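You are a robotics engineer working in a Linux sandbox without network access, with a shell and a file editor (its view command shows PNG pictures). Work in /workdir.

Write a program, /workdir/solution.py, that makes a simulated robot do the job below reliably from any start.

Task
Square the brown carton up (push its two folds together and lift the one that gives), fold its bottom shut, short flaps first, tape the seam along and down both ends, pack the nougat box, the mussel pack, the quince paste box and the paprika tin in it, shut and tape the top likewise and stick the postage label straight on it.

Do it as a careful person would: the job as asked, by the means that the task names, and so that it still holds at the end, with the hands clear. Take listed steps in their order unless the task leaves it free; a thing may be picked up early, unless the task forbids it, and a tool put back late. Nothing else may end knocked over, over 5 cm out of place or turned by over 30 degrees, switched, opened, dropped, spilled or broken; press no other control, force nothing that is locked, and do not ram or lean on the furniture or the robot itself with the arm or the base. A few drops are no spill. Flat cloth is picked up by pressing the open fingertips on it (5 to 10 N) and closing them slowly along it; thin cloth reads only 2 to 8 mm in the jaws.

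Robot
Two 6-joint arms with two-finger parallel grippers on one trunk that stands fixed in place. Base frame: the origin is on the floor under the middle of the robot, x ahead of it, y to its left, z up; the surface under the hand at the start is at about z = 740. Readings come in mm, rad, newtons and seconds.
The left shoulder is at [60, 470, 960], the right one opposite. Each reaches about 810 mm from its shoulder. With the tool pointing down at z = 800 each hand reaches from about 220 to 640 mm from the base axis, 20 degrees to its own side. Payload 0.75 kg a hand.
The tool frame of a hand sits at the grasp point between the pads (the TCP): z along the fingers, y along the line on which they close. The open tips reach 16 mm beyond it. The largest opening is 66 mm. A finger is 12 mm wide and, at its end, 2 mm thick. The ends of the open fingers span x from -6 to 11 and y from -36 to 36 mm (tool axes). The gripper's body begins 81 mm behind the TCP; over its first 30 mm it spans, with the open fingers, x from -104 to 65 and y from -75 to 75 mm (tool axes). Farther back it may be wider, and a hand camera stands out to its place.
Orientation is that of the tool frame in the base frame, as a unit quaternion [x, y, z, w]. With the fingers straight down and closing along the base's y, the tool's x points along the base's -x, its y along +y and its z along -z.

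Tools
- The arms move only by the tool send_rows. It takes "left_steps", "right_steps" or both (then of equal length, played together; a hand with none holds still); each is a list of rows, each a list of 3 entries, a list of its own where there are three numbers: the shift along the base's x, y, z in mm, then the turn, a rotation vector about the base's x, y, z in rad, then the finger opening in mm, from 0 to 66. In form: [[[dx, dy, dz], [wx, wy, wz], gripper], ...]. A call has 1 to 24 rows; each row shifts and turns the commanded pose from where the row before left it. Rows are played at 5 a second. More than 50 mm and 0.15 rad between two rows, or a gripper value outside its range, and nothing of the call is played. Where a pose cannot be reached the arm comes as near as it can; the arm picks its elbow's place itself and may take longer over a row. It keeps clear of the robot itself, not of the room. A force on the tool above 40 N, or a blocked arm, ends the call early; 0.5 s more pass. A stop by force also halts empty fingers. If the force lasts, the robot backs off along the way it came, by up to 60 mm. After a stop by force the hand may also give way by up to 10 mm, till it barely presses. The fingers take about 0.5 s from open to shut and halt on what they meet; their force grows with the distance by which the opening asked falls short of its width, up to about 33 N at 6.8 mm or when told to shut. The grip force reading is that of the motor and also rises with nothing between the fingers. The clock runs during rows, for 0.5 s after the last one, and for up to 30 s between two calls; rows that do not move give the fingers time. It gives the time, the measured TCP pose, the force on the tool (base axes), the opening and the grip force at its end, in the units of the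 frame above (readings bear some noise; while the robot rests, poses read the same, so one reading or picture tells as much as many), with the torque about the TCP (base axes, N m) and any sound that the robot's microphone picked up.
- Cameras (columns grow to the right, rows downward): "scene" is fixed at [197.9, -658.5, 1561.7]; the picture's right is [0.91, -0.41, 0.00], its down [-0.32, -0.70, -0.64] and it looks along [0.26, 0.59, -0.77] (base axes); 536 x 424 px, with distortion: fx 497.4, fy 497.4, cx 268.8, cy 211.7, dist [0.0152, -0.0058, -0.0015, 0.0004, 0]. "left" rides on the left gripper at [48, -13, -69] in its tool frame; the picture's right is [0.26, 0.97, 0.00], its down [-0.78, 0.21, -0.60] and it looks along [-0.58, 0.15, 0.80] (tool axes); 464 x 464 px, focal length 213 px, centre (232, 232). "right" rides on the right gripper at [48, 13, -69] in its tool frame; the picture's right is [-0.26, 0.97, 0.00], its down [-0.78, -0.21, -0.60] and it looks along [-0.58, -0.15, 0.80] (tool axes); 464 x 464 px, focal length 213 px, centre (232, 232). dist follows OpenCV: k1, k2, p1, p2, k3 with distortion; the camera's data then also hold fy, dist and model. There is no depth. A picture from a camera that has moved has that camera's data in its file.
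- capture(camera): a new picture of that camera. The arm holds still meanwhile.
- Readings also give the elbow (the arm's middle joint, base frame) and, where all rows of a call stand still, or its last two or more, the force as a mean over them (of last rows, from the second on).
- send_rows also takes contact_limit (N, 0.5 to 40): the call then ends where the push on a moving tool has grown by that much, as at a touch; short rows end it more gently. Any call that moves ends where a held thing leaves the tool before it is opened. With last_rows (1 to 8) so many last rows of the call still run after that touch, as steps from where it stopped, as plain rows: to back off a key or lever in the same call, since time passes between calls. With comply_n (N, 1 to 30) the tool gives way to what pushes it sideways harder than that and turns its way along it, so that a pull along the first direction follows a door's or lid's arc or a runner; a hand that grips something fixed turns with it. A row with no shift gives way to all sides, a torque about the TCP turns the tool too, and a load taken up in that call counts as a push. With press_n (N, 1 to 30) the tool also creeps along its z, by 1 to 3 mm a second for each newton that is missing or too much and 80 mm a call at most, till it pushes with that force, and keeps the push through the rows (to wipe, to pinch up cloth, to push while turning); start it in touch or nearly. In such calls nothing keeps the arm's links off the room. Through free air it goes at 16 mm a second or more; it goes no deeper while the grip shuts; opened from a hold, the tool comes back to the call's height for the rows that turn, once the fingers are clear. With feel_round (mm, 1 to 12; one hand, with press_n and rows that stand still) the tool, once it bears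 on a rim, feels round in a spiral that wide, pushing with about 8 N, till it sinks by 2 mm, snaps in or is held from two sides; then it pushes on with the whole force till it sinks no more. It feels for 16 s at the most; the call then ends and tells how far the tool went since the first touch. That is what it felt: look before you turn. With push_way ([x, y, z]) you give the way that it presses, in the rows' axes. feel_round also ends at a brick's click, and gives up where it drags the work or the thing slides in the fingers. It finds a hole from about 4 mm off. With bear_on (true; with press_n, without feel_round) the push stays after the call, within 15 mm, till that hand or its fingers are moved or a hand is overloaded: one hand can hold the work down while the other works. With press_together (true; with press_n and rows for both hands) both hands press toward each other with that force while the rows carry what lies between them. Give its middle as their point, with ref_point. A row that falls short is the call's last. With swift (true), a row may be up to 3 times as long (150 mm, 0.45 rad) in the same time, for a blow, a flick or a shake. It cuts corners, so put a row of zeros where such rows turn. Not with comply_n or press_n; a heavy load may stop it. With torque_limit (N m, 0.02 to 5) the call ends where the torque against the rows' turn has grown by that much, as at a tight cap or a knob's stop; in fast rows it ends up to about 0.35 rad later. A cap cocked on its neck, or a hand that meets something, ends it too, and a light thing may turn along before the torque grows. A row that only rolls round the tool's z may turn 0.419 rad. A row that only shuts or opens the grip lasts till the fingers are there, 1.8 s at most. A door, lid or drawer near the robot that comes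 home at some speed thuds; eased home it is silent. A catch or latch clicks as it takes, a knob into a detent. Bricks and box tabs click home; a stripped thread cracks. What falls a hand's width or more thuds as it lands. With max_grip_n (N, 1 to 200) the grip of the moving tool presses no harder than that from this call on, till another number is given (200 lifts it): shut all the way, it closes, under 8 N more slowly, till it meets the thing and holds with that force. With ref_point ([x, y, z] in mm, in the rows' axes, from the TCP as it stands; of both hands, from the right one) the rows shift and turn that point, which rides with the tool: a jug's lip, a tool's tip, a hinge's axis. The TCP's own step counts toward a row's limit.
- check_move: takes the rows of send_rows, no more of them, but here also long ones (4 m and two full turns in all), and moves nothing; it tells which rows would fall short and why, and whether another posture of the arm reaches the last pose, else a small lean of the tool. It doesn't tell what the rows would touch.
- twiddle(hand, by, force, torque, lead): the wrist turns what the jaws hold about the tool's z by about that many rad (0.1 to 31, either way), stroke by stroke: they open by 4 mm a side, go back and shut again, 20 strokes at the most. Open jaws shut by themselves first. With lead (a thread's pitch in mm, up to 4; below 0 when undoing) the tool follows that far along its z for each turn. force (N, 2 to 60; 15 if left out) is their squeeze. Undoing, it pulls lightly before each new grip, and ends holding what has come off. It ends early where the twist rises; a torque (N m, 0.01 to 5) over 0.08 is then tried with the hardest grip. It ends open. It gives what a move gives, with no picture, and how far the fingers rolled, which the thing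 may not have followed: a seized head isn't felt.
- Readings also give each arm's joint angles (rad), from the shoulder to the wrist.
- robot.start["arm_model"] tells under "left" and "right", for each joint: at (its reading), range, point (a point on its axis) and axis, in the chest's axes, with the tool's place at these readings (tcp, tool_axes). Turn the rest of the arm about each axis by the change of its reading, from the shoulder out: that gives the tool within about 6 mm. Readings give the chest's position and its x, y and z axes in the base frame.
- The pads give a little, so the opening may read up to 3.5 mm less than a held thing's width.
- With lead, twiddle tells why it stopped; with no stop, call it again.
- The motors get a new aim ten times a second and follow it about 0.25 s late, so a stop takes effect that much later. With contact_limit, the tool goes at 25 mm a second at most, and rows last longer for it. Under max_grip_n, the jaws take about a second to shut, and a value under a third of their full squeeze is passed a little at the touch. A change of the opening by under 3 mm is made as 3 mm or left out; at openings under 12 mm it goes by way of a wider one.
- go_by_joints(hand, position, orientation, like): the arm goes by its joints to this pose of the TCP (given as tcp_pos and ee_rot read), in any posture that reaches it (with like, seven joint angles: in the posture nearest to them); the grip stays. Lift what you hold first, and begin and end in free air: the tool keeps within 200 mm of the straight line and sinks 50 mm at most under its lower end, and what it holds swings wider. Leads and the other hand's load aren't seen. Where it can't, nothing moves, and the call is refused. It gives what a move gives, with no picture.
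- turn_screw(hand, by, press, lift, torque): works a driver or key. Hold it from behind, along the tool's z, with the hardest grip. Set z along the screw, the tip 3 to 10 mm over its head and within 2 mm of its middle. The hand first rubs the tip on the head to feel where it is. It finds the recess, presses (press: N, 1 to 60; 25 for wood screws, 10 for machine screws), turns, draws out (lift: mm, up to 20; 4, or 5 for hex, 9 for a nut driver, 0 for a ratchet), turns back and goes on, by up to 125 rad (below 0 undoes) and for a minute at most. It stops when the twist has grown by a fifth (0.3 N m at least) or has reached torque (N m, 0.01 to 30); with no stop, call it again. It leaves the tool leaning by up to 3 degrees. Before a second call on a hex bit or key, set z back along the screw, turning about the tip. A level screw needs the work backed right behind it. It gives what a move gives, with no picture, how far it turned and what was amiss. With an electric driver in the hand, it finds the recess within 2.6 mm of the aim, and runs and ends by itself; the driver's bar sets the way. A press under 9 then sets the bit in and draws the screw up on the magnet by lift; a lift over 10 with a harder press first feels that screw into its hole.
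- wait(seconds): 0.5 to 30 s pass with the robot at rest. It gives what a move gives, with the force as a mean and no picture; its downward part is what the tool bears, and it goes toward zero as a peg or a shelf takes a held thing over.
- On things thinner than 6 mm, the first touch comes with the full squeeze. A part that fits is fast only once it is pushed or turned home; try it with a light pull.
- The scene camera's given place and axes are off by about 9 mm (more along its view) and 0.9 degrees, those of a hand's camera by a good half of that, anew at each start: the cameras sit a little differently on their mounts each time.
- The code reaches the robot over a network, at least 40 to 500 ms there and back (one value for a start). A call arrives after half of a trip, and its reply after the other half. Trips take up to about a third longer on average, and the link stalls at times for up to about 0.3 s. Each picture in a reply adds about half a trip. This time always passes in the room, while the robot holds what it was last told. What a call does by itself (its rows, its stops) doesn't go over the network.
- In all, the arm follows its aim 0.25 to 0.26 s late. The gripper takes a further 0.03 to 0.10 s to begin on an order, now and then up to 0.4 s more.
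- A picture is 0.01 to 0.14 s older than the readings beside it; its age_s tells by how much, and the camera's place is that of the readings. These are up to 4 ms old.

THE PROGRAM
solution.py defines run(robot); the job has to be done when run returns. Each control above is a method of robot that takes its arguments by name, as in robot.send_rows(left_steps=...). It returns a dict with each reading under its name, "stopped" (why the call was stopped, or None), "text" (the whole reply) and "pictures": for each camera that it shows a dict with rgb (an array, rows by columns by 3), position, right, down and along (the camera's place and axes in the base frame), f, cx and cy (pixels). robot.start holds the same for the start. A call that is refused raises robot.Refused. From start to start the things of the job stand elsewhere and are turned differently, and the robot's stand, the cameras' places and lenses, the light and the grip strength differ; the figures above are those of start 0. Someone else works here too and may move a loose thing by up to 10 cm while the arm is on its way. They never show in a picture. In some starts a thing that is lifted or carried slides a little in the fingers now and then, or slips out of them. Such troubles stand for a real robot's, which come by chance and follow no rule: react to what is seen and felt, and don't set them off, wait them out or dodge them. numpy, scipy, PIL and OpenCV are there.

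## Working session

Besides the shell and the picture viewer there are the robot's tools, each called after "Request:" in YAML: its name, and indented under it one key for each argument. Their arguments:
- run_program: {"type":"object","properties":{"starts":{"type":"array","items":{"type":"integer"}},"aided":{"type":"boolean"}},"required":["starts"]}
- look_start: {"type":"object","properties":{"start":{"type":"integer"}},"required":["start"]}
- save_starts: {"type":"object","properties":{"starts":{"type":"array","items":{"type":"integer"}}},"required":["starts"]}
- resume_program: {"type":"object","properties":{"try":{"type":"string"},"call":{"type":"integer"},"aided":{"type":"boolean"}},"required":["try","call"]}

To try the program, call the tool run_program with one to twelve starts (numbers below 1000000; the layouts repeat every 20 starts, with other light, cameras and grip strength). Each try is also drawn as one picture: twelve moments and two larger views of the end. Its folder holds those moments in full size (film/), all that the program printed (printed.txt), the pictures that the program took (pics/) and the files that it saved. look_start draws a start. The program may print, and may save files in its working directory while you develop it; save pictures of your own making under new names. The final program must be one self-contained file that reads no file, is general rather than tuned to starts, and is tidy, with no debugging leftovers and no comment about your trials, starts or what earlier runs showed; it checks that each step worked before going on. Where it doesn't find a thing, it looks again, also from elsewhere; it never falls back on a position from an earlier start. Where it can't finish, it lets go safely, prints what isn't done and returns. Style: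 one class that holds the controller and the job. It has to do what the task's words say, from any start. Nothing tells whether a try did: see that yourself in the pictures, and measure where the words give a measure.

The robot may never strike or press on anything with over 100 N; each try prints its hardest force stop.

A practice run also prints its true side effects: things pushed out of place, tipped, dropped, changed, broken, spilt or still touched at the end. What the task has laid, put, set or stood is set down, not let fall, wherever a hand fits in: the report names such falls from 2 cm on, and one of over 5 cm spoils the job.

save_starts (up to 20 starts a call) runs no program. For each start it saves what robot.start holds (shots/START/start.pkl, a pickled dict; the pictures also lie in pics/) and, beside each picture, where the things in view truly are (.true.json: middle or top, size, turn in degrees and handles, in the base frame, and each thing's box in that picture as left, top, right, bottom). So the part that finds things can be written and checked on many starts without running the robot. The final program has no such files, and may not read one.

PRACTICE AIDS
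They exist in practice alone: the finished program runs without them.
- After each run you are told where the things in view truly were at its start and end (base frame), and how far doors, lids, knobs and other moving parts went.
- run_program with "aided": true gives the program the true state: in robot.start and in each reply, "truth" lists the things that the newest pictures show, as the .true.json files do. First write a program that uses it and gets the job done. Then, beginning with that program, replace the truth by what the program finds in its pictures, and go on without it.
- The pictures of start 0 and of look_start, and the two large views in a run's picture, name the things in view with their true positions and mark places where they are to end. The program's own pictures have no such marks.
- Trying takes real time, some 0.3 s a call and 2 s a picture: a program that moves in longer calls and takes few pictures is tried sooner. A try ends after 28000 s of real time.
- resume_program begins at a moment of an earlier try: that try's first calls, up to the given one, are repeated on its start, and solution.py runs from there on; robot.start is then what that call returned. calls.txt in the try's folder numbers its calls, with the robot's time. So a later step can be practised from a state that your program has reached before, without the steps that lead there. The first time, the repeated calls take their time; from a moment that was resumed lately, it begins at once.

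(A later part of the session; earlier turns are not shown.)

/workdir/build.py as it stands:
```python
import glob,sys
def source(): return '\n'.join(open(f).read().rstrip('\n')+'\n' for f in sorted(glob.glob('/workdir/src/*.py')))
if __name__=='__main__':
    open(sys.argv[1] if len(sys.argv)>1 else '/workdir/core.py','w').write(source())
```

```bash
cd /workdir; cat src/60_shut.py src/90_job.py
```

```text
    # ------------------------------------------------------------------ shutting and taping an end

    def plan_crease(self, carton, index):
        """One finger sweeps a short flap in; then both pinch it against its wall, so that it stays down."""
        end = upper_end(carton)
        upright, start = flap(carton, end, index, 0), min(carton.flaps[end, index], 50)
        axis = np.cross(upright.way, -upright.out)
        side, skew, late_skew, roll = grid([-15, 0, 15], [-20, 0, 20], [-30, -15, 0, 15, 30], [0, 180])
        path, gaps = [], []

        def add(point, tilt, gap, skew, flank=0):
            rot, normal = spin(axis, tilt) @ astride(upright, skew, roll), spin(axis, tilt) @ upright.out
            across = gap / 2 + 0.37 * flank + 2 * (flank > 0)
            path.append((point + np.outer(side, upright.along) + across * normal - (TIP[2] - flank) * rot[..., 2], rot))
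            gaps.append(gap)

        for more, least, above, outside in ((0, -90, 45, 6), (0, -90, 10, 6), (10, 12, -8, 0), (20, 30, -8, 0),
                                            (22, 48, -6, 0), (24, 60, -4, 0)):
            f = flap(carton, end, index, max(start + more, least))
            add(f.hinge + BOARD * f.out + FLAP * f.way + above * Z + outside * upright.out, 42, OPEN, skew, 22)
        for angle, tilt, part, spare in ((75, 28, 0, 30), (90, 10, 0.3, 30), (105, -8, 0.7, 30), (122, -20, 1, 12),
                                         (137, -25, 1, 3), (152 if end == BOTTOM else 148, -25, 1, 0)):
            f = flap(carton, end, index, angle)
            point = f.hinge + BOARD * f.out + (50 if angle < 100 else 46) * f.way
            gap = ((upright.hinge - point) @ upright.out + BOARD + spare) / np.cos(np.radians(tilt))
            add(point - 3 * Z * (angle < 110), tilt, min(OPEN, gap), skew + part * (late_skew - skew))
        for above, tilt in ((-5, -15), (25, -8), (85, -8)):
            add(upright.hinge - 40 * upright.out + above * Z, tilt, OPEN, late_skew)
        pos, rot = stacked(path)
        stroke = self.choose("right", pos, rot, (np.abs(skew) + np.abs(late_skew)) / 20 + np.abs(side) / 30, 14, -5,
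                             opening=55, ignore=(f"carton flap {end}{index}",), touch=("carton wall",))
        return changed(stroke, gaps=gaps, opening=OPEN)

    def crease(self, index):
        stroke, end = self.plan_crease(self.carton, index), upper_end(self.carton)
        self.set_about(stroke)
        self.trace([stroke], [1])
        self.settle("right")
        self.trace([stroke], range(2, 9), 8)
        for j in (9, 10, 11):
            self.trace([stroke], [j], 8, grips={"right": stroke.gaps[j]})
        self.call("wait", seconds=4)
        self.trace([stroke], [12], 10, grips={"right": OPEN})
        self.trace([stroke], [13, 14])
        before = self.carton
        self.see_carton(changed(folded(before, end, {index: 88}), angle=88.0), loose=[end], shear=9 * (before.angle < 85))

    def plan_fold(self, carton):
        """Both hands lay the long flaps down together; the left one then goes on to hold them at the seam."""
        end, (top, ahead, left), strokes = upper_end(carton), lid(carton), []
        for hand, tilts, turns, best in (("left", [45, 52, 60, 68], [0, 15, 30], 60), ("right", [35, 45, 55], [-30, -15, 0], 45)):
            index, inward = long_sides(carton)[hand], heading(SIDE[hand] * left)
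            rot, tilt, azimuth, _ = tool_options(tilts, inward + vec(*turns))
            start = min(carton.flaps[end, index], 60)
            pos = [on_flap(flap(carton, end, index, angle), 1, rot) - 4 * Z * (angle == 90)
                   for angle in np.r_[start - 20, start - 20, np.linspace(start, 90, 10)]]
            pos[0] = pos[0] - 50 * rot[..., 2] + 20 * Z
            if hand == "left":
                pos.append(pos[-1] + 15 * Z)
                pos += [touching(top - 50 * ahead + aside * left + above * Z, Z, rot)
                        for aside, above in ((-18, 15), (-18, 0), (-18, 17), (52, 17), (52, 0), (80, 60))]
            else:
                pos.append(pos[-1] + 90 * Z - 40 * left)
            strokes.append(self.choose(hand, np.stack(pos, 1), rot[:, None], np.abs(tilt - best) / 10 + np.abs(azimuth - inward) / 40,
                                       12, 0, opening=0, ignore=(f"carton flap {end}",), touch=("carton wall",)))
        return strokes

    def fold_and_hold(self):
        """Shuts the long flaps and leaves the left hand bearing on them; gives that hand's stroke."""
        end, (left, right) = upper_end(self.carton), self.plan_fold(self.carton)
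        self.set_about(right, left)
        self.trace([left, right], [1], 20)
        self.trace([left, right], range(2, 12), 10)
        self.trace([left], [12, 13, 14], 12)
        self.press({"left": -15 * Z})
        self.believe(changed(folded(self.carton, end, dict.fromkeys(range(4), 90)), angle=90.0))
        self.trace([right], [12])
        carton = self.see_carton(loose=[end], hands=["right"])
        if carton.flaps[end, [FRONT, BACK]].min() < 72:
            raise RuntimeError("the long flaps did not shut")
        self.believe(folded(carton, end, dict.fromkeys(range(4), 90)))
        return left

    def plan_gun(self):
        place = self.things["gun"].place
        aside, veer, nod = grid(np.arange(-8, 9, 2), [-15, 0, 15], [-15, 0, 15])
        path = [(placed(GUN_GRIP, place) + vec(*off),
                 spin(Z, place[3] + aside + part * veer) @ spin(Y, part * nod) @ gun_hold())
                for off, part in (((-20, 0, 100), 1), ((-20, 0, 40), 0), ((0, 0, 0), 0), ((0, 0, 20), 0), ((0, 0, 120), 1))]
        return self.choose("right", *stacked(path), np.abs(aside) / 1.5 + (np.abs(veer) + np.abs(nod)) / 15, least=-20,
                           opening=60, touch=("gun", "board of gun"))

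    def take_gun(self):
        self.grasp("gun", self.approach("gun", self.plan_gun), 22, 200, gun_load())
        self.point["right"] = (ROLLER - GUN_GRIP) @ gun_hold()

    def plan_tape(self, carton):
        marks = [(HALF_LONG + 40, 40, 0), (HALF_LONG + 30, -58, 0), (HALF_LONG + 12, 0, 0), (30, 12, 15), (-10, 12, 28),
                 (-40, 12, 42), (-70, 12, 50), (-HALF_LONG, 12, 58), (-HALF_LONG - 24, -55, 58), (-HALF_LONG - 12, -55, 46),
                 (-HALF_LONG - 35, -50, 35)]
        pos, rot = (np.array([column]) for column in zip(*(gun_pose(carton, *mark) for mark in marks)))
        load, self.load["right"] = self.load["right"], gun_load()
        try:
            return self.choose("right", pos, rot, least=-5, opening=22, ignore=("carton", "gun"))
        finally:
            self.load["right"] = load

    def roll_to(self, *marks, step=8.0, push=None):
        """Moves the gun's roller through marks along the seam, above the lid and of lean; gives what was heard."""
        self.heard = ""
        self.glide({"right": [gun_pose(self.carton, *mark) for mark in marks]}, step,
                   pushes=None if push is None else {"right": -push * Z})
        return self.heard

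    def meet_wall(self, way, height, lean):
        """Brings the roller to an end wall until tape is heard coming off; gives where along the seam that is."""
        for off in range(14, -20, -4):
            if "rip" in self.roll_to((way * (HALF_LONG + off), height, lean)):
                break
        self.roll_to((way * (HALF_LONG + off - 3), height, lean))
        return way * (HALF_LONG + off - 3)

    def lay_tape(self, holding):
        """Rolls the tape up the far wall, along the seam and down the near wall, and cuts it there."""
        edge, down = HALF_LONG, -56
        self.begin(self.plan_tape(self.carton), busy=("left",))
        self.roll_to((edge + 30, down, 0), step=20)
        self.settle("right")
        wall_at = self.meet_wall(1, down, 0)
        self.roll_to((wall_at, -2, 0), (edge + 14, 6, 0), (edge + 12, 20, 2), (edge, 26, 4), (edge - 10, 22, 5))
        self.roll_to((edge - 10, 9, 5), step=4, push=6)
        self.roll_to((30, 9, 15), step=12)
        self.press({"left": np.zeros(3)}, 2)
        self.trace([holding], [15, 16, 17], 12)
        self.press({"left": -15 * Z}, 2)
        self.roll_to((-10, 9, 28), (-40, 9, 42), (8 - edge, 9, 58), step=12, push=5)
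        self.roll_to((4 - edge, 16, 58), push=0)
        self.roll_to((-edge - 14, 18, 58), (-edge - 24, 4, 58), (-edge - 22, -14, 58))
        wall_at = self.meet_wall(-1, -14, 58)
        for deeper in (0, 4, 8):
            self.roll_to((wall_at + deeper, down, 58))
            if "snap" in self.roll_to(*[(wall_at + deeper, down, lean) for lean in (54, 50, 46, 43, 39, 35)]):
                break
        self.roll_to((-edge - 35, -50, 38))
        self.press({"left": np.zeros(3)}, 2)
        self.trace([holding], [18])
        self.shift("right", vec(-10, 0, 110))

    def tape_cover(self):
        """The shares of the seam's halves and of the tops of the end walls that show tape."""
        top, ahead, left = lid(self.carton)
        shares = []
        for way in (1, -1):
            view = self.peek("right", top + way * HALF_LONG * ahead, heading(way * ahead - 0.7 * left), 40, 200)
            for line in (top + np.outer(way * np.linspace(5, HALF_LONG - 8, 8), ahead),
                         top + way * HALF_LONG * ahead - np.outer(np.linspace(16, 34, 4), Z)):
                pixels = project(view, line + np.outer([-6, 0, 6, -58, 58], left)[:, None])
                known, warmth = sample(view.clear, pixels) > 0.99, sample(view.tone, pixels)[..., 2]
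                card = np.median(warmth[3:][known[3:]]) if known[3:].any() else COLOURS["card"][0][2]
                shares.append((warmth[:3][known[:3]] > card + 0.15).mean() if known[:3].any() else 1.0)
        return shares

    def seal(self):
        holding = self.fold_and_hold()
        for tries_left in (2, 1, 0):
            try:
                self.take_gun()
                break
            except RuntimeError:
                if not tries_left or not self.push["left"].any():
                    raise
                self.withdraw("right")
        self.lay_tape(holding)
        self.put_back("right")
        self.see_carton()
        if min(self.tape_cover()) < 0.6:
            raise RuntimeError("the tape does not reach down both ends")
        self.sealed.add(upper_end(self.carton))

    def shut(self, end):
        """Folds an end shut, short flaps first, and tapes it."""
        def whole_plan(carton):
            down = folded(changed(carton, angle=90.0), end, {LEFT: 88, RIGHT: 88})
            self.imagine(down)
            strokes = [self.plan_tape(down), *self.plan_fold(down)]
            strokes += [self.plan_crease(folded(down, end, {index: 0}), index) for index in (RIGHT, LEFT)]
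            shut = folded(down, end, dict.fromkeys(range(4), 90))
            if end == BOTTOM:
                return strokes + self.plan_turn(shut)
            return strokes + [Record(strain=min(self.strain(lambda k: [self.plan_label(k)], shut), 12) / 2)]

        self.bring(whole_plan, self.carry, (375, -165, -20))
        for _ in range(10):
            flaps = self.carton.flaps[end]
            if flaps[[FRONT, BACK]].max() > 25:
                self.attempt(self.seal)
            elif self.strain(whole_plan, self.carton) == np.inf:
                self.bring(whole_plan, self.carry, (375, -165, -20))
            elif flaps[[RIGHT, LEFT]].min() < 78:
                self.attempt(self.crease, RIGHT if flaps[RIGHT] < 78 else LEFT)
            else:
                self.attempt(self.seal)
            if end in self.sealed:
                return
        raise RuntimeError("the end is not shut and taped")

    # ------------------------------------------------------------------ turning the carton over

    def plan_turn(self, carton):
        """The hands squeeze the long walls; the right one rolls the carton over about the left one's tip."""
        across = carton.rot[:, 2] * np.sign(carton.rot[1, 2])
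        ahead, first = np.cross(across, Z), 0 if carton.rot[2, 1] < -0.7 else 90
        ways = [-1, 1] if first == 0 else [np.sign(np.cross(carton.rot[:, 1], Z) @ across)]
        middle = carton.pos + 8 * carton.rot[:, 1]
        marks = [(middle + 60 * Z, 30, first), (middle, 12, first), (middle, 0, first)]
        for angle in range(first, 181, 15):
            rolled = set_on(turned(carton, spin(across, ways[0] * (angle - first))), self.table + 12)
            height = max((rolled.pos + 8 * rolled.rot[:, 1])[2], self.table + 138 * (angle == 90))
            marks.append((middle * [1, 1, 0] + height * Z, 0, angle))
        low = marks[-1][0] - 13 * Z
        marks += [(low, 0, 180), (low + 8 * Z, 14, 180), (low + 60 * Z, 40, 180)]
        rot, tilt, azimuth, _ = tool_options([35, 45, 55, 65], heading(-across) + vec(-15, 0, 15, 30))
        pos = np.stack([touching(centre + (HALF_WIDE + off) * across, across, rot) for centre, off, _ in marks], 1)
        left = self.choose("left", pos, rot[:, None], np.abs(tilt - 55) / 10 + np.abs(azimuth - heading(-across)) / 30,
                           opening=0, ignore=("carton",))
        early, late, aside, way, roll = grid([15, 25, 35], [25, 35, 45], [-20, 0, 20], ways, [0, 180])
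        path = []
        for centre, off, angle in marks:
            tips = spin(across, way * angle) @ ahead
            dip = np.tan(np.radians((early if angle < 90 else late) * abs(np.cos(np.radians(angle)))))
            fingers = across - np.outer(dip, Z) + np.outer(np.tan(np.radians(aside * np.sin(np.radians(angle)))), ahead)
            rot = frame(fingers - tips * (fingers * tips).sum(-1, keepdims=True), y=tips) @ spin(Z, roll)
            path.append((touching(centre - (HALF_WIDE + off) * across, -across, rot, OPEN), rot))
        pos, rot = stacked(path)
        right = self.choose("right", pos, rot, (early + late + np.abs(aside)) / 20, ignore=("carton",))
        return [left, changed(right, axis=across * way[right.index], angle=180 - first)]

    def roll_over(self):
        start, strokes = self.carton, self.plan_turn(self.carton)
        across, last = start.rot[:, 2] * np.sign(start.rot[1, 2]), len(strokes[0].pos) - 1
        self.set_about(*strokes)
        self.trace(strokes, [1])
        self.settle(*SIDE)
        self.trace(strokes, [2], 5)
        self.press({hand: 18 * SIDE[hand] * across for hand in SIDE})
        for stroke in strokes:
            stroke.pos += across * ((self.pose(stroke.hand)[0] - self.goal(stroke.hand)[0]) @ across)
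        for j in range(3, last - 1):
            self.trace(strokes, [j], 12)
            if sum(SIDE[h] * (self.pose(h)[0] - self.goal(h)[0]) @ across for h in SIDE) > 22:
                self.press({hand: np.zeros(3) for hand in SIDE})
                self.glide({h: [(self.goal(h)[0] - 30 * SIDE[h] * across, self.goal(h)[1])] for h in SIDE})
                raise RuntimeError("the carton slid from the hands")
        self.believe(set_on(turned(start, spin(strokes[1].axis, strokes[1].angle)), self.table))
        self.press({hand: np.zeros(3) for hand in SIDE})
        self.trace(strokes, [last - 1, last])
        self.see_carton(loose=[TOP])

    def turn_over(self):
        for _ in range(5):
            if self.carton.rot[2, 1] > 0.9:
                return
            if self.strain(self.plan_turn, self.carton) == np.inf:
                self.bring(self.plan_turn, self.drag, (375, -165, -10))
            self.attempt(self.roll_over)
        raise RuntimeError("the carton does not stand on its bottom")
    # ------------------------------------------------------------------ the job

    def steps(self):
        return {"looking over the table": self.survey,
                "squaring the carton up": self.square_up,
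                "shutting and taping its bottom": lambda: self.shut(BOTTOM),
                "turning it over": self.turn_over,
                "packing it": self.pack,
                "shutting and taping its top": lambda: self.shut(TOP),
                "sticking the label on": self.stick_label}

    def work(self):
        steps = self.steps()
        try:
            for name in list(steps):
                steps[name]()
                del steps[name]
        except self.troubles as trouble:
            print(f"Stopped, as {trouble}. Not done: {', '.join(steps)}.")
        self.free_hands()
        for hand in SIDE:
            with suppress(*self.troubles):
                self.rest(hand)


def run(robot):
    Packer(robot).work()
```

```bash
cd /workdir; cat dev.py lg.sh ed.py; cat fv.py ft.py
```

```text
import sys, glob, pickle, time, traceback, os, copy
sys.path.insert(0,'/workdir')
import build
_src=build.source(); _core='/workdir/v/core_%x.py'%(__import__('zlib').crc32(_src.encode()))
if not os.path.exists(_core): open(_core,'w').write(_src)
exec(compile(_src,_core,'exec'))
np.set_printoptions(suppress=True,precision=2,linewidth=200)
_log=None
def say(*a):
    global _log
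    if _log is None: _log=open('log.txt','w')
    print(*a,file=_log,flush=True)
I=lambda v:' '.join('%.0f'%x for x in np.ravel(v))
def carton_truth(truth,old=None):
    T={t['name'].replace('brown carton ',''):t for t in truth}
    ths=[T[n]['now'] if n[0] in 'lr' else 180-T[n]['now'] for n in T if n.endswith(' wall')]
    if not ths and old is None: return None
    th=ths[0] if ths else old.angle; e=vec(np.cos(np.radians(th)),0,np.sin(np.radians(th))); m=vec(e[2],0,-e[0])
    C={'front':-72.5*e-1.85*Z,'back':72.5*e+1.85*Z,'left':-105*X-1.85*m,'right':105*X+1.85*m}
    P,Q=[],[]
    for n,t in T.items():
        w=n.split()
        if n=='brown carton': P.append(C['front']);Q.append(t['centre'])
        elif n.endswith(' wall'): P.append(C[w[0]]);Q.append(t['centre'])
        elif n.endswith(' flap'): P.append(C[w[0]]+Y*(48.5 if w[0] in('front','back') else 45)*(1 if w[1]=='top' else -1));Q.append(t['pivot'])
    P,Q=np.array(P),np.array(Q,float)
    if len(P)<3: return None
    R=Rotation.align_vectors(Q-Q.mean(0),P-P.mean(0))[0].as_matrix(); c=Q.mean(0)-R@P.mean(0)
    F=np.zeros((2,4)) if old is None else old.flaps.copy(); seen=np.zeros((2,4),bool)
    for n,t in T.items():
        if n.endswith(' flap'): ij=int(n.split()[1]=='top'),'frbl'.index(n[0]); F[ij]=t['now']; seen[ij]=True
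    return Record(pos=c,rot=R,angle=th,flaps=F,seen=seen,res=np.abs(P@R.T+c-Q).max())
TN={'label':'postage label','gun':'red tape gun'}
def kstr(k): return 'c %s yaw %.1f up %s th %.0f fl %s | %s'%(I(k.pos),heading(k.rot[:,0]),I(k.rot[2]*100),k.angle,I(k.flaps[0]),I(k.flaps[1]))
def slim(v): return changed(v,tone=None,edges=None,clear=np.packbits(v.clear>0.5))
def fat(v,white):
    v=changed(v,clear=np.unpackbits(v.clear)[:v.rgb.shape[0]*v.rgb.shape[1]].reshape(v.rgb.shape[:2]).astype('f')); v.tone=(tones(v.rgb)-white[v.camera][0])*white[v.camera][1]; v.edges=edge_fields(v); return v
class Dev(Packer):
    verbose=False; depth=0
    def __init__(s,robot):
        s.n=0; s.truth={}; s.fresh=[]; s.T=np.eye(3),np.zeros(3); s.done=[]; s.k=None; s.npic=0
        Packer.__init__(s,robot); st=robot.start
        if st['t']>0:
            for f in sorted(glob.glob('/workdir/runs/*/ck_%.2f.pkl'%st['t']))[::-1]:
                d=pickle.load(open(f,'rb'))
                if all(np.allclose(d['now'][h+'_tcp_pos'],st[h+'_tcp_pos'],atol=.5) for h in SIDE):
                    d.pop('now'); s.__dict__.update(d); s.sealed=set(s.sealed); say('loaded',f); break
            else: print('NO CHECKPOINT'); raise SystemExit
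    def ck(s,name=''):
        s.call('wait',seconds=.5)
        d={k:v for k,v in s.__dict__.items() if k not in('robot','troubles','verbose','depth','until')}
        pickle.dump(d,open('ck_%.2f.pkl'%s.now['t'],'wb')); say('CK',name,'call',s.n,'t %.0f'%s.now['t'])
    def call(s,name,**kw):
        try: r=Packer.call(s,name,**kw)
        except s.robot.Refused as e: say('  REFUSED',name,e); raise
        s.n+=1
        if name=='capture':
            s.fresh=[t for t in s.fresh if t['t']>s.now['t']-25]+[dict(t,t=s.now['t']) for t in r.get('truth',[])]
            for t in r.get('truth',[]): s.truth[t['name']]=t
        if r.get('stopped'): say('  [%d] STOPPED'%s.n,r['stopped'][:140])
        for k in r:
            if 'out of reach' in k or ('heard' in k and 'rip' not in str(r[k])): say('  [%d] !'%s.n,k[:30],r[k])
        return r
    def rep(s,*hs,tag=''):
        out=[]
        for h in hs:
            p,R=s.pose(h); pc,Rc=s.goal(h)
            out.append(f"{h[0]} {I(p)} e {I(p-pc)} F {I(s.now[h+'_force'])}"+(f" gap {s.gap(h)}" if s.grip[h]<66 else ''))
        say(f"    [{s.n}]",tag,' | '.join(out))
    def follow(s,paths,*a,**k):
        Packer.follow(s,paths,*a,**k)
        if s.verbose and sys._getframe(1).f_code.co_name not in('pass_through','settle'): s.rep(*paths,tag=where())
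    def mine(s,p): return s.T[0]@vec(*p)+s.T[1]
    def true_carton(s):
        last=max([t['t'] for t in s.fresh]+[0]); k=carton_truth([t for t in s.fresh if t['t']>=last-12],s.k)
        if k is None: return None
        s.k=k; return changed(k,pos=s.mine(k.pos),rot=s.T[0]@k.rot)
    def state(s,tag=''):
        s.call('capture',camera='scene'); k=s.true_carton(); say('    ',tag,'true',k and kstr(k)); return k
    def centre(s,n):
        t=s.things[n]; return t.place[:3]+(t.shape.boxes[0].centre if n in GOODS else 0)
    def align(s):
        ns=[n for n in s.things if TN.get(n,n) in s.truth]; k=carton_truth(list(s.truth.values()))
        if not ns: return
        P=np.array([s.truth[TN.get(n,n)]['centre'] for n in ns]+[k.pos]); Q=np.array([s.centre(n) for n in ns]+[s.carton.pos])
        R=Rotation.align_vectors((Q-Q.mean(0))*[1,1,0],(P-P.mean(0))*[1,1,0])[0].as_matrix(); t=Q.mean(0)-R@P.mean(0); t[2]=s.table-TABLE; s.T=R,t
        say('frame: yaw %.1f shift at centre'%heading(R[:,0]),I(s.mine((400,-150,740))-(400,-150,740)),'res',[I(r) for r in P@R.T+t-Q],'edge %.0f'%s.table_edge,[n for n in('leaflet','basin') if n not in s.world])
    def map_table(s,views):
        Packer.map_table(s,views); s.align(); say('offsets',[np.degrees(s.offset[h]) for h in SIDE],kstr(s.carton))
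    def match_carton(s,guesses,views,**f):
        t0=time.process_time(); k=Packer.match_carton(guesses,views,**f); t=s.true_carton()
        pickle.dump(dict(guesses=guesses,views=[slim(v) for v in views],f=f,white=s.white,true=t,fit=k,table=s.table,world=s.world),open('fit_%04d.pkl'%s.n,'wb'))
        say('   [%d] fit %.2f'%(s.n,k.score),kstr(k),'(%s, %.0f s)'%(''.join(v.camera[0] for v in views),time.process_time()-t0))
        if t: say('         true   ',kstr(t),' err',I(k.pos-t.pos),'%.1f'%wrap(heading(k.rot[:,0])-heading(t.rot[:,0]),360))
        return k
    def place_flat(s,fit):
        Packer.place_flat(s,fit); t=s.true_carton(); say('   flat e %.2f c %.2f'%(fit.edge,fit.colour),kstr(s.carton),'| true',t and kstr(t))
    def spot(s,n,views):
        old=s.things[n]; r=Packer.spot(s,n,views); t=s.truth.get(TN.get(n,n)); f=refine(s.things[n].shape,s.things[n].place,views,first=3)
        pickle.dump(dict(name=n,thing=old,views=[slim(v) for v in views],white=s.white,true=t and dict(t,mine=s.mine(t['centre'])),table=s.table,world=s.world),open('spot_%04d.pkl'%s.n,'wb'))
        say('   [%d] spot'%s.n,n,'moved',r and '%.1f'%r,'e %.2f c %.2f'%(f.edge,f.colour),I(s.things[n].place),*(['err',I(s.centre(n)-s.mine(t['centre'])),'%.1f'%wrap(s.things[n].place[3]-t['yaw']-heading(s.T[0][:,0]),90),'tilt',t['tilt']] if t else [])); return r
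    def tape_cover(s):
        r=Packer.tape_cover(s); say('   tape cover',np.array(r)); return r
    def best_place(s,plan,usual,spread):
        t0=time.process_time(); pl,l=Packer.best_place(s,plan,usual,spread); k=put_at(s.carton,*pl)
        say('  place',I(k.pos[:2]),'%.0f'%wrap(heading(k.rot[:,0]),180),'strain %.1f'%l,'now',I(s.carton.pos[:2]),'%.0f'%wrap(heading(s.carton.rot[:,0]),180),'strain %.1f'%s.strain(plan,s.carton),'(%.0f s)'%(time.process_time()-t0)); return pl,l
    def attempt(s,step,*a):
        name=step.__name__+' '+' '.join(str(x) if not isinstance(x,Record) else I(x.pos[:2]) for x in a)
        s.ck(name)
        if getattr(s,'until',None) and s.until(s,name): raise SystemExit
        def logged(*a):
            try: step(*a)
            except s.troubles as e: s.fails=getattr(s,'fails',0)+1; say('  FAILED',name,':',e,'@',' < '.join('%s:%d'%(f.name,f.lineno) for f in traceback.extract_tb(e.__traceback__)[::-1][:5] if 'core' in f.filename)); raise
        logged.__name__=step.__name__
        return Packer.attempt(s,logged,*a)
    def steps(s):
        def wrapped(n,f):
            def g():
                say('==',n,'t %.0f'%s.now['t'])
                try: f()
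                except s.troubles as e: say('GAVE UP',e,'@',' < '.join('%s:%d'%(f.name,f.lineno) for f in traceback.extract_tb(e.__traceback__)[::-1][:6] if 'core' in f.filename)); raise
                s.done.append(n)
            return g
        return {n:wrapped(n,f) for n,f in Packer.steps(s).items() if n not in s.done}
def where():
    f=sys._getframe(1)
    while f and f.f_code.co_name in('follow','glide','trace','shift','press','set_grip','roll_to','where'): f=f.f_back
    return '%s:%d'%(f.f_code.co_name,f.f_lineno)
def why(d,h,q,opening=None,touch=(),ignore=()):
    c,r,soft=d.balls(h,q,opening); out=[]
    for n,b in d.world.items():
        if n.startswith(tuple(ignore)): continue
        f=soft if n.startswith(tuple(touch)) else 0; D=box_distance(b,c[...,f:,:])-r[f:]; j,m=np.unravel_index(D.argmin(),D.shape)
        p,R=forward(h,q[j]); out.append((D.min(),n,j,I((c[j,m+f]-p)@R)))
    return '; '.join('%s %.0f @%d (%s)'%(n,x,j,l) for x,n,j,l in sorted(out)[:2])
def go(robot,until=None,verbose=True,**kw):
    d=Dev(robot); d.until=until; d.verbose=verbose; d.__dict__.update(kw)
    try: d.work()
    except SystemExit: pass
    except Exception: say(traceback.format_exc()); print(traceback.format_exc()[-300:])
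    say('end t %.0f calls %d'%(d.now['t'],d.n)); return d
def choose_dev(s,hand,pos,rot,cost=0.0,want=20.0,least=3.0,leap=(),opening=OPEN,touch=(),ignore=(),beside=None):
    st=[];f=sys._getframe(1)
    while f and len(st)<8: st.append(f.f_code.co_name); f=f.f_back
    talk=getattr(s,'talk',True) and not set(st)&{'strain','reach_toward','meeting_spot','peek','easiest'} and st[3:4]!=['pack_good'] or getattr(s,'talk',0)==2
    try: b=Packer.choose(s,hand,pos,rot,cost,want,least,leap,opening,touch,ignore,beside)
    except RuntimeError:
        if talk:
            try: b=Packer.choose(s,hand,pos,rot,cost,want,-200,leap,opening,touch,ignore); say('   no option',hand,sys._getframe(1).f_code.co_name,why(s,hand,b.q,opening,touch,ignore))
            except RuntimeError:
                P,R=np.broadcast_arrays(np.asarray(pos,float)[...,None],rot); q=np.concatenate([inverse(hand,P[...,0],R,f) for f in(0,1)]); r=q-s.offset[hand]
                say('   no option',hand,sys._getframe(1).f_code.co_name,'of',len(q),'reach',(q[...,2]>ELBOW_BEND+.43).sum(0),'limits',((np.minimum(r-LOW,HIGH-r).min(-1)>.05)&(np.abs(r[...,4])>.2)&(q[...,2]>ELBOW_BEND+.43)).sum(0))
        raise
    if talk and s.clearance(hand,b.q,opening,touch,ignore+('arm',)).min()<min(want,10)-5: say('   tight',hand,sys._getframe(1).f_code.co_name,why(s,hand,b.q,opening,touch,ignore))
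    return b
Dev.choose=choose_dev
#!/bin/bash
# compact log: lg.sh RUN [v]  (v: with motion lines)
R=$(ls -d /workdir/runs/$1* | head -1)
if [ "$2" = v ]; then cat $R/log.txt; else grep -v '^    \[' $R/log.txt; fi | sed -e 's/up [-0-9]* [-0-9]* [-0-9]* //' -e 's/^ *true  *c [-0-9]* [-0-9]* [-0-9]* yaw [-0-9.]* /   T /' | awk '/^   T /{printf " ##%s\n",$0;p=0;next}{if(p)printf "\n";printf "%s",$0;p=1}END{print ""}' | cut -c1-${W:-230}
def sub(f,a,b,n=1):
    f=f if '.' in f else __import__('glob').glob('/workdir/src/%s*'%f)[0]
    s=open(f).read(); assert a in s,(f,a); assert n==0 or s.count(a)==1,('ambiguous',f,a); open(f,'w').write(s.replace(a,b))
def between_(f,a,b,new):
    f=f if '.' in f else __import__('glob').glob('/workdir/src/%s*'%f)[0]
    s=open(f).read(); i=s.index(a); j=s.index(b,i+1) if b else len(s); open(f,'w').write(s[:i]+new+s[j:])
exec(open('/workdir/dev.py').read())
def loadfit(f):
    d=pickle.load(open(f,'rb')); d['views']=[fat(v,d['white']) for v in d['views']]; return d
def draw(v,k,col=(0,255,0),crop=True,level=2):
    im=np.clip(v.rgb[...,::-1]*(0.6+0.4*v.clear[...,None]),0,255).astype(np.uint8); im=cv2.resize(im,None,fx=2,fy=2,interpolation=cv2.INTER_CUBIC)
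    sh=carton_shape(k); off=vec(*k.pos[:2],0); e=sh.edges[~hidden(sh.edges[:,:3],v.pos-off,sh.boxes)]
    px=project(v,e[:,:3]+off); vo,kn=edge_votes(v,e[:,:3]+off,e[:,3:],level)
    for p,x,n in zip(px,vo,kn):
        if np.isfinite(p).all() and np.abs(p).max()<2000: cv2.circle(im,tuple(np.round(2*p+.5).astype(int).tolist()),1,(255,0,0) if n<.5 else (0,255,0) if x>.3 else (0,0,255),-1)
    c=np.clip(2*np.median(px,0),230,np.array(im.shape[1::-1])-230).astype(int)
    return im[c[1]-230:c[1]+230,c[0]-230:c[0]+230]
def sheet(items,out='/workdir/v/a.png',cols=3):
    ims=list(items)
    while len(ims)%cols: ims.append(ims[0]*0)
    cv2.imwrite(out,np.vstack([np.hstack(ims[i:i+cols]) for i in range(0,len(ims),cols)]))
if __name__=='__main__':
    ims=[]
    for a in sys.argv[1:]:
        r,n=a.split(':'); d=loadfit(glob.glob('/workdir/runs/%s*/fit_%04d.pkl'%(r,int(n)))[0]); ims+=[draw(v,d['true'] or d['fit']) for v in d['views'][-3:]]
    sheet(ims)
exec(open('/workdir/fv.py').read().split("if __name__")[0])
for pat in sys.argv[1:]:
  for f in sorted(glob.glob('/workdir/runs/%s*/fit_%s.pkl'%(*pat.split(':'),'*')[:2])):
    d=loadfit(f); t=d['true']
    if t is None: continue
    t0=time.process_time(); k=Packer.match_carton(d['guesses'],d['views'],**d['f']); dt=time.process_time()-t0
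    st=refine(carton_shape(t),vec(*t.pos[:2],0,0),d['views'],first=2).edge
    print(f.split('/')[-2][:3],f[-8:-4],''.join(v.camera[0] for v in d['views']),'old %.2f new %.2f true %.2f'%(d['fit'].score,k.score,st),'err',I(k.pos-t.pos),'%.1f'%wrap(heading(k.rot[:,0])-heading(t.rot[:,0]),360),'th %.0f/%.0f'%(k.angle,t.angle),'fl',I((k.flaps-t.flaps)[upper_end(k)]),'%.0fs'%dt)
```

```bash
cd /workdir; W=200 ./lg.sh 091_start0 | head -90
```

```text
== looking over the table t 0
   flat e 0.55 c 0.56 c 451 -272 741 yaw -124.8 th 0 fl 0 0 0 0 | 0 0 0 0 | true c 457 -266 746 yaw -124.4 up -0 0 100 th 2 fl 0 -0 0 0 | 0 -0 0 0
frame: yaw -0.6 shift at centre -6 -4 -2 res ['-0 -0 0', '0 -0 0', '0 -1 0', '0 -0 0', '-0 -1 0', '1 1 0', '-1 2 3'] edge 244 []
offsets [array([ 0.45,  0.06,  0.37, -0.03, -0.21, -0.02]), array([-0.78,  0.13,  0.26,  0.17,  2.99, -1.43])] c 451 -272 741 yaw -124.8 th 0 fl 0 0 0 0 | 0 0 0 0
== squaring the carton up t 119
  place 447 -285 -70 strain 3.5 now 451 -272 55 strain inf (13 s)
CK drag 447 -285 call 55 t 150
   [61] fit 0.31 c 451 -271 741 yaw -124.2 th 0 fl 0 0 0 0 | 0 0 0 0 (lrs, 0 s) ##   T th 2 fl 0 -0 0 0 | 0 -0 0 0  err 1 -0 -3 0.9
   [81] fit 0.36 c 436 -263 754 yaw -93.7 th 10 fl -3 6 15 9 | 24 3 9 0 (lrs, 2 s) ##   T th 2 fl -0 -0 0 0 | 0 -0 0 0  err -4 -2 10 0.8
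CK drag 447 -285 call 82 t 190
   [87] fit 0.29 c 440 -263 754 yaw -94.6 th 10 fl -3 6 15 9 | 24 3 9 0 (lrs, 0 s) ##   T th 2 fl -0 -0 0 0 | 0 -0 0 0  err -0 -3 10 -0.1
   flat e 0.52 c 0.54 c 443 -259 741 yaw -93.9 th 0 fl 0 0 0 0 | 0 0 0 0 | true c 441 -260 744 yaw -94.5 up -0 0 100 th 2 fl -0 -0 0 0 | 0 -0 0 0
CK drag 447 -285 call 98 t 214
   [104] fit 0.40 c 442 -258 741 yaw -94.5 th 0 fl 0 0 0 0 | 0 0 0 0 (lrs, 0 s) ##   T th 2 fl -0 -0 0 0 | 0 -0 0 0  err 1 3 -3 -0.0
   flat e 0.53 c 0.51 c 446 -287 741 yaw -72.1 th 0 fl 0 0 0 0 | 0 0 0 0 | true c 445 -286 744 yaw -72.1 up -0 -0 100 th 2 fl -0 -0 0 0 | 0 -0 0 0
CK open_up  call 116 t 238
   [121] fit 0.31 c 444 -286 741 yaw -72.7 th 0 fl 0 0 0 0 | 0 0 0 0 (lrs, 1 s) ##   T th 2 fl -0 -0 0 0 | 0 -0 0 0  err -2 1 -3 -0.6
   [141] fit 0.17 c 428 -249 798 yaw -73.6 th 52 fl 0 0 0 0 | 0 0 0 0 (lrs, 1 s) ##   T th 2 fl 0 -0 0 0 | 0 -0 0 0  err -13 23 54 -1.5
   [146] fit 0.20 c 440 -290 764 yaw -73.7 th 18 fl 0 0 0 0 | 0 0 0 0 (lrslrs, 4 s) ##   T th 2 fl 0 -0 0 0 | 0 -0 0 0  err -1 -17 20 -1.7
  FAILED open_up  : the carton is not as it should be @ see_carton:1350 < open_up:1717
   flat e 0.57 c 0.54 c 441 -273 741 yaw -71.7 th 0 fl 0 0 0 0 | 0 0 0 0 | true c 441 -273 744 yaw -72.0 up 0 0 100 th 2 fl 0 -0 0 0 | 0 -0 0 0
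  place 439 -283 -69 strain 3.4 now 441 -273 -72 strain 5.0 (12 s)
CK open_up  call 157 t 326
   [163] fit 0.34 c 444 -274 741 yaw -71.3 th 0 fl 0 0 0 0 | 0 0 0 0 (lrs, 0 s) ##   T th 2 fl 0 -0 0 0 | 0 -0 0 0  err 3 -1 -3 0.8
   [183] fit 0.37 c 425 -239 793 yaw -68.6 th 46 fl 0 0 0 0 | 0 0 0 0 (lrs, 1 s) ##   T th 46 fl 0 -0 0 0 | 0 -0 0 0  err -0 1 -2 0.2
CK stand_up  call 184 t 379
   [188] fit 0.38 c 428 -238 793 yaw -69.4 th 46 fl 0 0 0 0 | 0 0 0 0 (lrs, 0 s) ##   T th 46 fl 1 -0 0 0 | 0 -0 0 0  err 3 1 -2 -0.5
   [199] fit 0.38 c 426 -237 859 yaw -67.3 th 43 fl 0 0 0 0 | 0 0 0 0 (lrs, 2 s) ##   T th 44 fl 1 -0 -1 0 | 1 -0 0 -0  err 3 2 0 1.0
  place 421 -237 -72 strain 0.5 now 426 -237 -67 strain 0.7 (2 s)
CK bend_square  call 200 t 407
   [208] fit 0.39 c 425 -240 859 yaw -68.0 th 43 fl 0 0 0 0 | 0 0 0 0 (lrs, 0 s) ##   T th 44 fl 1 -0 -1 0 | 1 -0 0 -0  err 2 -1 0 0.2
   [220] fit 0.41 c 431 -256 859 yaw -66.9 th 86 fl 3 0 0 3 | 0 0 0 0 (lrs, 2 s) ##   T th 86 fl 1 -0 -0 2 | 1 -0 0 -0  err 0 0 0 -0.1
== shutting and taping its bottom t 444
  place 362 -189 -18 strain 7.4 now 431 -256 -67 strain inf (10 s)
CK carry 362 -189 call 221 t 457
   [225] fit 0.40 c 431 -255 859 yaw -66.4 th 86 fl 3 0 0 3 | 0 0 0 0 (lrs, 0 s) ##   T th 86 fl 1 -0 -0 2 | 1 -0 0 -0  err -0 1 0 0.4
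   [235] fit 0.27 c 364 -190 859 yaw -17.7 th 86 fl 3 -6 0 0 | 0 0 0 0 (lrs, 1 s) ##   T th 76 fl 1 -0 -0 2 | 1 -0 1 -0  err -9 6 0 -0.3
   [240] fit 0.29 c 364 -190 859 yaw -17.3 th 86 fl 3 0 3 0 | 0 0 0 0 (lrslrs, 2 s) ##   T th 76 fl 1 -0 -0 2 | 1 -0 1 -0  err -10 6 0 0.1
CK crease 1 call 241 t 485
   [246] fit 0.30 c 374 -189 859 yaw -28.3 th 86 fl 3 0 3 0 | 0 0 0 0 (lrs, 0 s) ##   T th 76 fl 1 -0 -0 2 | 1 -0 1 -0  err 1 6 0 -10.9
  [251] STOPPED stopped in row 1 (right hand): the held thing left the tool; the commanded pose is now the measured one
  FAILED crease 1 : stopped in row 1 (right hand): the held thing left the tool; the commanded pose is now the measured one @ follow:914 < glide:933 < trace:937 < crease:1857
  [256] STOPPED stopped in row 4 (right hand): the held thing left the tool; the commanded pose is now the measured one
   [260] fit 0.16 c 372 -204 859 yaw -17.2 th 86 fl 0 -3 -3 12 | -18 48 3 -3 (lrs, 1 s) ##   T th 87 fl 1 83 -1 1 | 1 -0 1 -0  err -75 27 -6 1.6
   [265] fit 0.33 c 455 -231 859 yaw -19.7 th 86 fl 0 15 0 0 | 3 0 3 -3 (lrslrs, 14 s) ##   T th 87 fl 1 83 -1 1 | 1 -0 1 -0  err 3 2 0 1.2
  place 364 -188 -18 strain 7.9 now 455 -231 -20 strain inf (9 s)
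CK carry 364 -188 call 266 t 552
   [271] fit 0.32 c 455 -232 859 yaw -19.5 th 86 fl 0 15 0 0 | 3 0 3 -3 (lrs, 0 s) ##   T th 87 fl 1 83 -1 1 | 1 -0 1 -0  err 3 2 0 1.4
   [281] fit 0.32 c 366 -184 859 yaw -17.0 th 86 fl 0 9 0 0 | 3 0 3 -3 (lrs, 1 s) ##   T th 87 fl 0 83 -1 1 | -0 -0 1 -0  err 4 1 0 1.3
   [286] fit 0.33 c 365 -184 859 yaw -17.7 th 86 fl 0 9 0 0 | 3 0 3 -3 (lrslrs, 2 s) ##   T th 87 fl 0 83 -1 1 | -0 -0 1 -0  err 3 1 0 0.6
CK crease 1 call 287 t 582
   [294] fit 0.31 c 366 -181 859 yaw -16.3 th 86 fl 0 9 0 0 | 3 0 3 -3 (lrs, 1 s) ##   T th 87 fl 0 83 -1 1 | -0 -0 1 -0  err 3 4 0 2.0
   [309] fit 0.38 c 373 -184 859 yaw -19.6 th 88 fl 0 103 0 3 | 3 0 3 -3 (lrs, 1 s) ##   T th 87 fl 0 103 -1 1 | 0 -0 1 -0  err 1 2 0 -0.2
CK crease 3 call 310 t 622
   [317] fit 0.34 c 374 -182 859 yaw -18.9 th 88 fl 0 103 0 3 | 3 0 3 -3 (lrs, 0 s) ##   T th 87 fl 0 103 -1 1 | 0 -0 1 -0  err 2 4 0 0.6
  [322] STOPPED stopped in row 1 (right hand): the held thing left the tool; the commanded pose is now the measured one
  FAILED crease 3 : stopped in row 1 (right hand): the held thing left the tool; the commanded pose is now the measured one @ follow:914 < glide:933 < trace:937 < crease:1857
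   [331] fit 0.12 c 391 -140 859 yaw -13.4 th 88 fl 0 52 42 6 | 45 15 3 33 (lrs, 1 s) ##   T th 87 fl 0 89 -1 85 | 1 -0 1 1  err 95 -11 -4 -12.7
   [336] fit 0.33 c 295 -132 859 yaw -0.6 th 88 fl 0 85 3 12 | 9 0 -6 0 (lrslrs, 14 s) ##   T th 87 fl 0 89 -1 85 | 1 -0 1 1  err -0 -3 -4 0.1
   [341] fit 0.35 c 297 -132 859 yaw -0.5 th 88 fl -3 88 3 0 | 9 0 -6 0 (lrslrslrs, 28 s) ##   T th 87 fl 0 89 -1 85 | 1 -0 1 1  err 1 -3 -4 0.2
  place 361 -215 -15 strain 6.8 now 297 -132 -0 strain inf (11 s)
CK carry 361 -215 call 342 t 716
   [348] fit 0.35 c 296 -132 859 yaw -0.8 th 88 fl -3 88 3 0 | 9 0 -6 0 (lrs, 0 s) ##   T th 87 fl 0 89 -1 85 | 1 -0 1 1  err 1 -3 -4 -0.1
   [358] fit 0.35 c 362 -212 859 yaw -15.0 th 88 fl 0 88 0 -9 | 9 0 -6 0 (lrs, 1 s) ##   T th 87 fl -1 89 -1 84 | 1 -0 1 1  err 2 1 0 0.0
CK crease 3 call 359 t 744
   [365] fit 0.31 c 361 -212 859 yaw -14.4 th 88 fl 0 88 0 -9 | 9 0 -6 0 (lrs, 0 s) ##   T th 87 fl -1 89 -1 84 | 1 -0 1 1  err 1 1 -0 0.6
   [379] fit 0.38 c 357 -213 859 yaw -12.9 th 88 fl 0 91 -3 88 | 9 0 -6 0 (lrs, 1 s) ##   T th 87 fl -1 89 -1 93 | 1 -0 1 1  err 2 -2 0 0.4
CK seal  call 380 t 783
   [386] fit 0.38 c 356 -211 859 yaw -12.5 th 88 fl 0 91 -3 88 | 9 0 -6 0 (lrs, 0 s) ##   T th 87 fl -1 89 -1 93 | 1 -0 1 1  err 1 -1 -0 0.7
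   [394] fit 0.27 c 313 -242 859 yaw -6.4 th 90 fl 48 84 81 84 | 9 0 -6 0 (rs, 1 s) ##   T th 92 fl 50 91 90 92 | 1 -0 -1 1  err 2 -1 0 0.9
   [397] fit 0.33 c 313 -242 859 yaw -6.6 th 90 fl 48 84 84 87 | 9 0 -6 0 (rsrs, 1 s) ##   T th 92 fl 50 91 90 92 | 1 -0 -1 1  err 2 -1 -0 0.8
  FAILED seal  : the long flaps did not shut @ fold_and_hold:1896 < seal:1980
   [405] fit 0.41 c 311 -244 859 yaw -6.0 th 90 fl 51 90 51 84 | 0 15 3 0 (lrs, 2 s) ##   T th 91 fl 50 90 52 92 | 1 -0 -1 1  err 1 -1 -0 0.3
CK seal  call 406 t 824
end t 824 calls 406
```

```bash
cd /workdir; cat src/12_vision.py | sed -n 1,60p; cat src/14_match.py
```

```text
def project(view, points):
    local = (points - view.pos) @ view.rot
    return view.centre + view.focal * local[..., :2] / np.maximum(local[..., 2:], 1e-3)


def sights(view, pixels):
    """The directions in which pixels look, in the camera's own axes."""
    return unit(np.insert((pixels - view.centre) / view.focal, 2, 1.0, axis=-1))


def sample(image, pixels):
    """An image's values at any array of pixel places; zero outside it."""
    flat = np.clip(pixels, -5, 5000).astype(np.float32).reshape(-1, 2)
    rows = np.resize(flat, (len(flat) // 1000 + 1, 1000, 2))
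    values = cv2.remap(image, rows, None, cv2.INTER_LINEAR)
    return values.reshape((-1,) + image.shape[2:])[:len(flat)].reshape(pixels.shape[:-1] + image.shape[2:])


def plane(xs, ys, z):
    """Points of a level plane, with x along the rows and y along the columns."""
    return np.stack(np.meshgrid(xs, ys, [z], indexing="ij"), -1)[:, :, 0].astype(float)


def open_sight(view, centres, radii):
    """1 where the picture is clear of some balls, else 0."""
    height, width = view.rgb.shape[:2]
    ways = sights(view, plane(np.arange(1.5, width, 4), np.arange(1.5, height, 4), 0)[..., :2]) @ view.rot.T
    to = centres - view.pos
    outside = norm(to) > radii + 5
    to, radii = to[outside], radii[outside]
    clear = (ways @ to.T < np.sqrt(norm(to) ** 2 - radii ** 2)).all(-1).T
    clear = cv2.resize(clear.astype(np.float32), (width, height), interpolation=cv2.INTER_NEAREST)
    return cv2.erode(clear, np.ones((7, 7)), borderValue=0)


def features(view, step=1.25):
    """Keypoints of a picture, found where it is laid out flat on the table: pixels, places, descriptors."""
    points = plane(np.arange(100, 1000, step), np.arange(-900, 650, step), TABLE + 20)
    pixels = project(view, points)
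    grey = sample(cv2.cvtColor(view.rgb, cv2.COLOR_RGB2GRAY), pixels)
    steep = (view.pos - points)[..., 2] > 0.45 * norm(view.pos - points)
    mask = cv2.erode((steep & (sample(view.clear, pixels) > 0.99)).astype(np.uint8), np.ones((9, 9)))
    sift = cv2.SIFT_create(1500, contrastThreshold=0.02)
    keys = {key.pt: cv2.KeyPoint(*key.pt, key.size, 0, key.response, key.octave) for key in sift.detect(grey, mask)}
    keys, descriptors = sift.compute(grey, [key for key in keys.values() if key.size < 14])
    if len(keys) < 2:
        return Record(pixels=np.zeros((0, 2)), places=np.zeros((0, 3)), descriptors=np.zeros((0, 128)))
    places = points[0, 0] + step * np.array([(key.pt[1] - 0.25, key.pt[0] - 0.25, 0) for key in keys])
    return Record(pixels=project(view, places), places=places, descriptors=unit(np.sqrt(descriptors)))


def matches(views):
    """Pairs of sights that seem to show the same spot: the two views' numbers and the two directions."""
    found, pairs = [features(view) for view in views], []
    for (i, a), (j, b) in itertools.combinations(enumerate(found), 2):
        if min(len(a.places), len(b.places)) < 2:
            continue
        far = np.sqrt(np.maximum(2 - 2 * a.descriptors @ b.descriptors.T, 0))
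        far[norm(a.places[:, None] - b.places) > 200] = 2

def edge_fields(view):
    """Three ever sharper maps of how surely an edge runs through each pixel, by its doubled angle."""
    smooth = cv2.GaussianBlur(view.tone, (0, 0), 0.6)
    across, down = (cv2.Sobel(smooth, cv2.CV_32F, 1 - k, k) / 8 for k in range(2))
    xx, yy, xy = ((a * b).sum(-1) for a, b in ((across, across), (down, down), (across, down)))
    field = np.stack([xx - yy, 2 * xy], -1) * (view.clear / (xx + yy + 0.03 ** 2))[..., None]
    return [np.dstack([cv2.GaussianBlur(field, (0, 0), blur), view.clear]) for blur in (3.0, 1.5, 0.7)]


def strokes(starts, ends, step=9.0):
    """Points along straight edges, each with the edge's direction: rows of six numbers."""
    rows = []
    for start, end in zip(np.array(starts, float), np.array(ends, float)):
        count = max(int(norm(end - start) / step), 1)
        part = (np.arange(count)[:, None] + 0.5) / count
        rows.append(np.hstack([start + part * (end - start), np.tile(unit(end - start), (count, 1))]))
    return np.vstack(rows)


def box_edges(b, step=9.0):
    """The edges of a box; those of a thin one are the rim of its middle plane."""
    half = np.where(b.half < 2.5, 0, b.half)
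    corners = np.unique(np.array(list(itertools.product((-1, 1), repeat=3))) * half, axis=0)
    pairs = np.array([(p, q) for p, q in itertools.combinations(corners, 2) if (p != q).sum() == 1])
    return strokes(*(pairs @ b.rot.T + b.centre).swapaxes(0, 1), step)


def ring(centre, radius):
    corners = vec(*centre) + radius * spin(Z, np.arange(0, 361, 12.0)) @ X
    return strokes(corners[:-1], corners[1:], radius)


def spots(colour, xs, ys, z):
    """Places on a level face, each with the tones that it should show and their spread."""
    points = plane(xs, ys, z).reshape(-1, 3)
    return np.hstack([points, np.tile(np.ravel(COLOURS[colour]), (len(points), 1))])


def hidden(points, eye, boxes):
    """Which points lie behind one of the boxes as seen from eye."""
    way = unit(eye - points)
    result = np.zeros(points.shape[:-1], bool)
    for b in boxes:
        start, slope = (points - b.centre) @ b.rot, way @ b.rot + 1e-9
        first, last = np.sort([(side * (b.half - 0.4) - start) / slope for side in (-1, 1)], 0)
        result |= np.maximum(first.max(-1), 0) < last.min(-1)
    return result


def edge_votes(view, points, ways, level):
    """How well edges show at points of the world (-1 to 1), and whether the view can tell."""
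    pixels = project(view, points)
    way = project(view, points + ways) - pixels
    x, y = way[..., 0], way[..., 1]
    field = sample(view.edges[level], pixels)
    return (field[..., 0] * (y * y - x * x) - field[..., 1] * 2 * x * y) / (x * x + y * y + 1e-3), field[..., 2]


def colour_votes(view, points, colours):
    """How well points of the world show their colours (0 to 1), and whether the view can tell."""
    pixels = project(view, points)
    off = (sample(view.tone, pixels) - colours[..., :3]) / colours[..., 3:]
    known = sample(view.clear, pixels) * ((view.pos - points)[..., 2] > 0.35 * norm(view.pos - points))
    return known * np.exp(-0.5 * (off * off).sum(-1)), known


def placed(points, places, shift=True):
    """Points of a thing at each of its places, which are rows of x, y, z and yaw."""
    turned = points @ np.swapaxes(about(2, np.radians(places[..., 3])), -1, -2)
    return turned + places[..., None, :3] * shift


def agreement(shape, places, views, level, near=None):
    """How well a shape's edges and colours show at each of its places.

    What each view can see of the shape is worked out for the place near; without it, only what
    shows from above is used.
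    """
    sums = np.zeros((4, len(places)))
    for view in views:
        eye = 1e5 * Z if near is None else (view.pos - near[:3]) @ spin(Z, near[3])
        edges, marks = (rows[~hidden(rows[:, :3], eye, shape.boxes)] for rows in (shape.edges, shape.spots))
        if near is None:
            edges = edges[::len(edges) // 40 + 1]
        votes = edge_votes(view, placed(edges[:, :3], places), placed(edges[:, 3:], places, False), level)
        sums += np.array([vote.sum(-1) for vote in votes + colour_votes(view, placed(marks[:, :3], places), marks[:, 3:])])
    return sums[0] / (sums[1] + 0.2 * len(shape.edges)), sums[2] / (sums[3] + 0.3 * len(shape.spots) + 1e-6)


def best_views(shape, place, views, count=8):
    """The views that show a thing best."""
    points = placed(shape.edges[:, :3], place)
    worth = [sample(v.clear, project(v, points)).mean() * v.focal[0] / max(norm(v.pos - place[:3]), 250) for v in views]
    return [views[i] for i in np.argsort(worth)[::-1][:count] if worth[i] > 0]


def refine(shape, place, views, height=False, first=0):
    """Moves a shape from a rough place to where it fits best; gives the place and how well it fits."""
    views = best_views(shape, place, views)
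    degree = np.degrees(1 / norm(shape.edges[:, :2]).mean())
    moves = np.column_stack(grid(*[[0, -1, 1]] * 2, [0, -1, 1] if height else [0], [0, -degree, degree]))
    for level, step in ((0, 5.0), (1, 2.0), (2, 1.0), (2, 0.4))[first:]:
        for _ in range(8):
            edge, colour = agreement(shape, place + step * moves, views, level, place)
            best = np.argmax(edge + 0.3 * colour * (level == 0))
            place = place + step * moves[best]
            if not best:
                break
    return Record(place=place, edge=edge[best], colour=colour[best], score=edge[best] + 0.6 * colour[best])


def search(shape, views, low, high, z, yaws, tries=4):
    """The best fit of a shape whose origin lies within a level rectangle."""
    step = np.clip(norm(shape.edges[:, :2]).mean() / 8, 7, 12)
    places = np.column_stack(grid(np.arange(low[0], high[0], step), np.arange(low[1], high[1], step), [z], yaws))
    marks = shape.spots[::len(shape.spots) // 8 + 1]
    if len(places) > 3000:
        votes = np.sum([colour_votes(v, placed(marks[:, :3], places), marks[:, 3:]) for v in views], 0)
        places = places[np.argsort((votes[0] / (votes[1] + 0.5)).sum(-1))[-3000:]]
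    edge, colour = agreement(shape, places, views, 0)
    score, fits = edge + 0.3 * colour, []
    for _ in range(tries):
        place = places[np.argmax(score)]
        fits.append(refine(shape, place, views))
        score[(norm(places[:, :2] - place[:2]) < 2.5 * step) & (np.abs(places[:, 3] - place[3]) < 25)] = -1
    return max(fits, key=lambda fit: fit.score)
```

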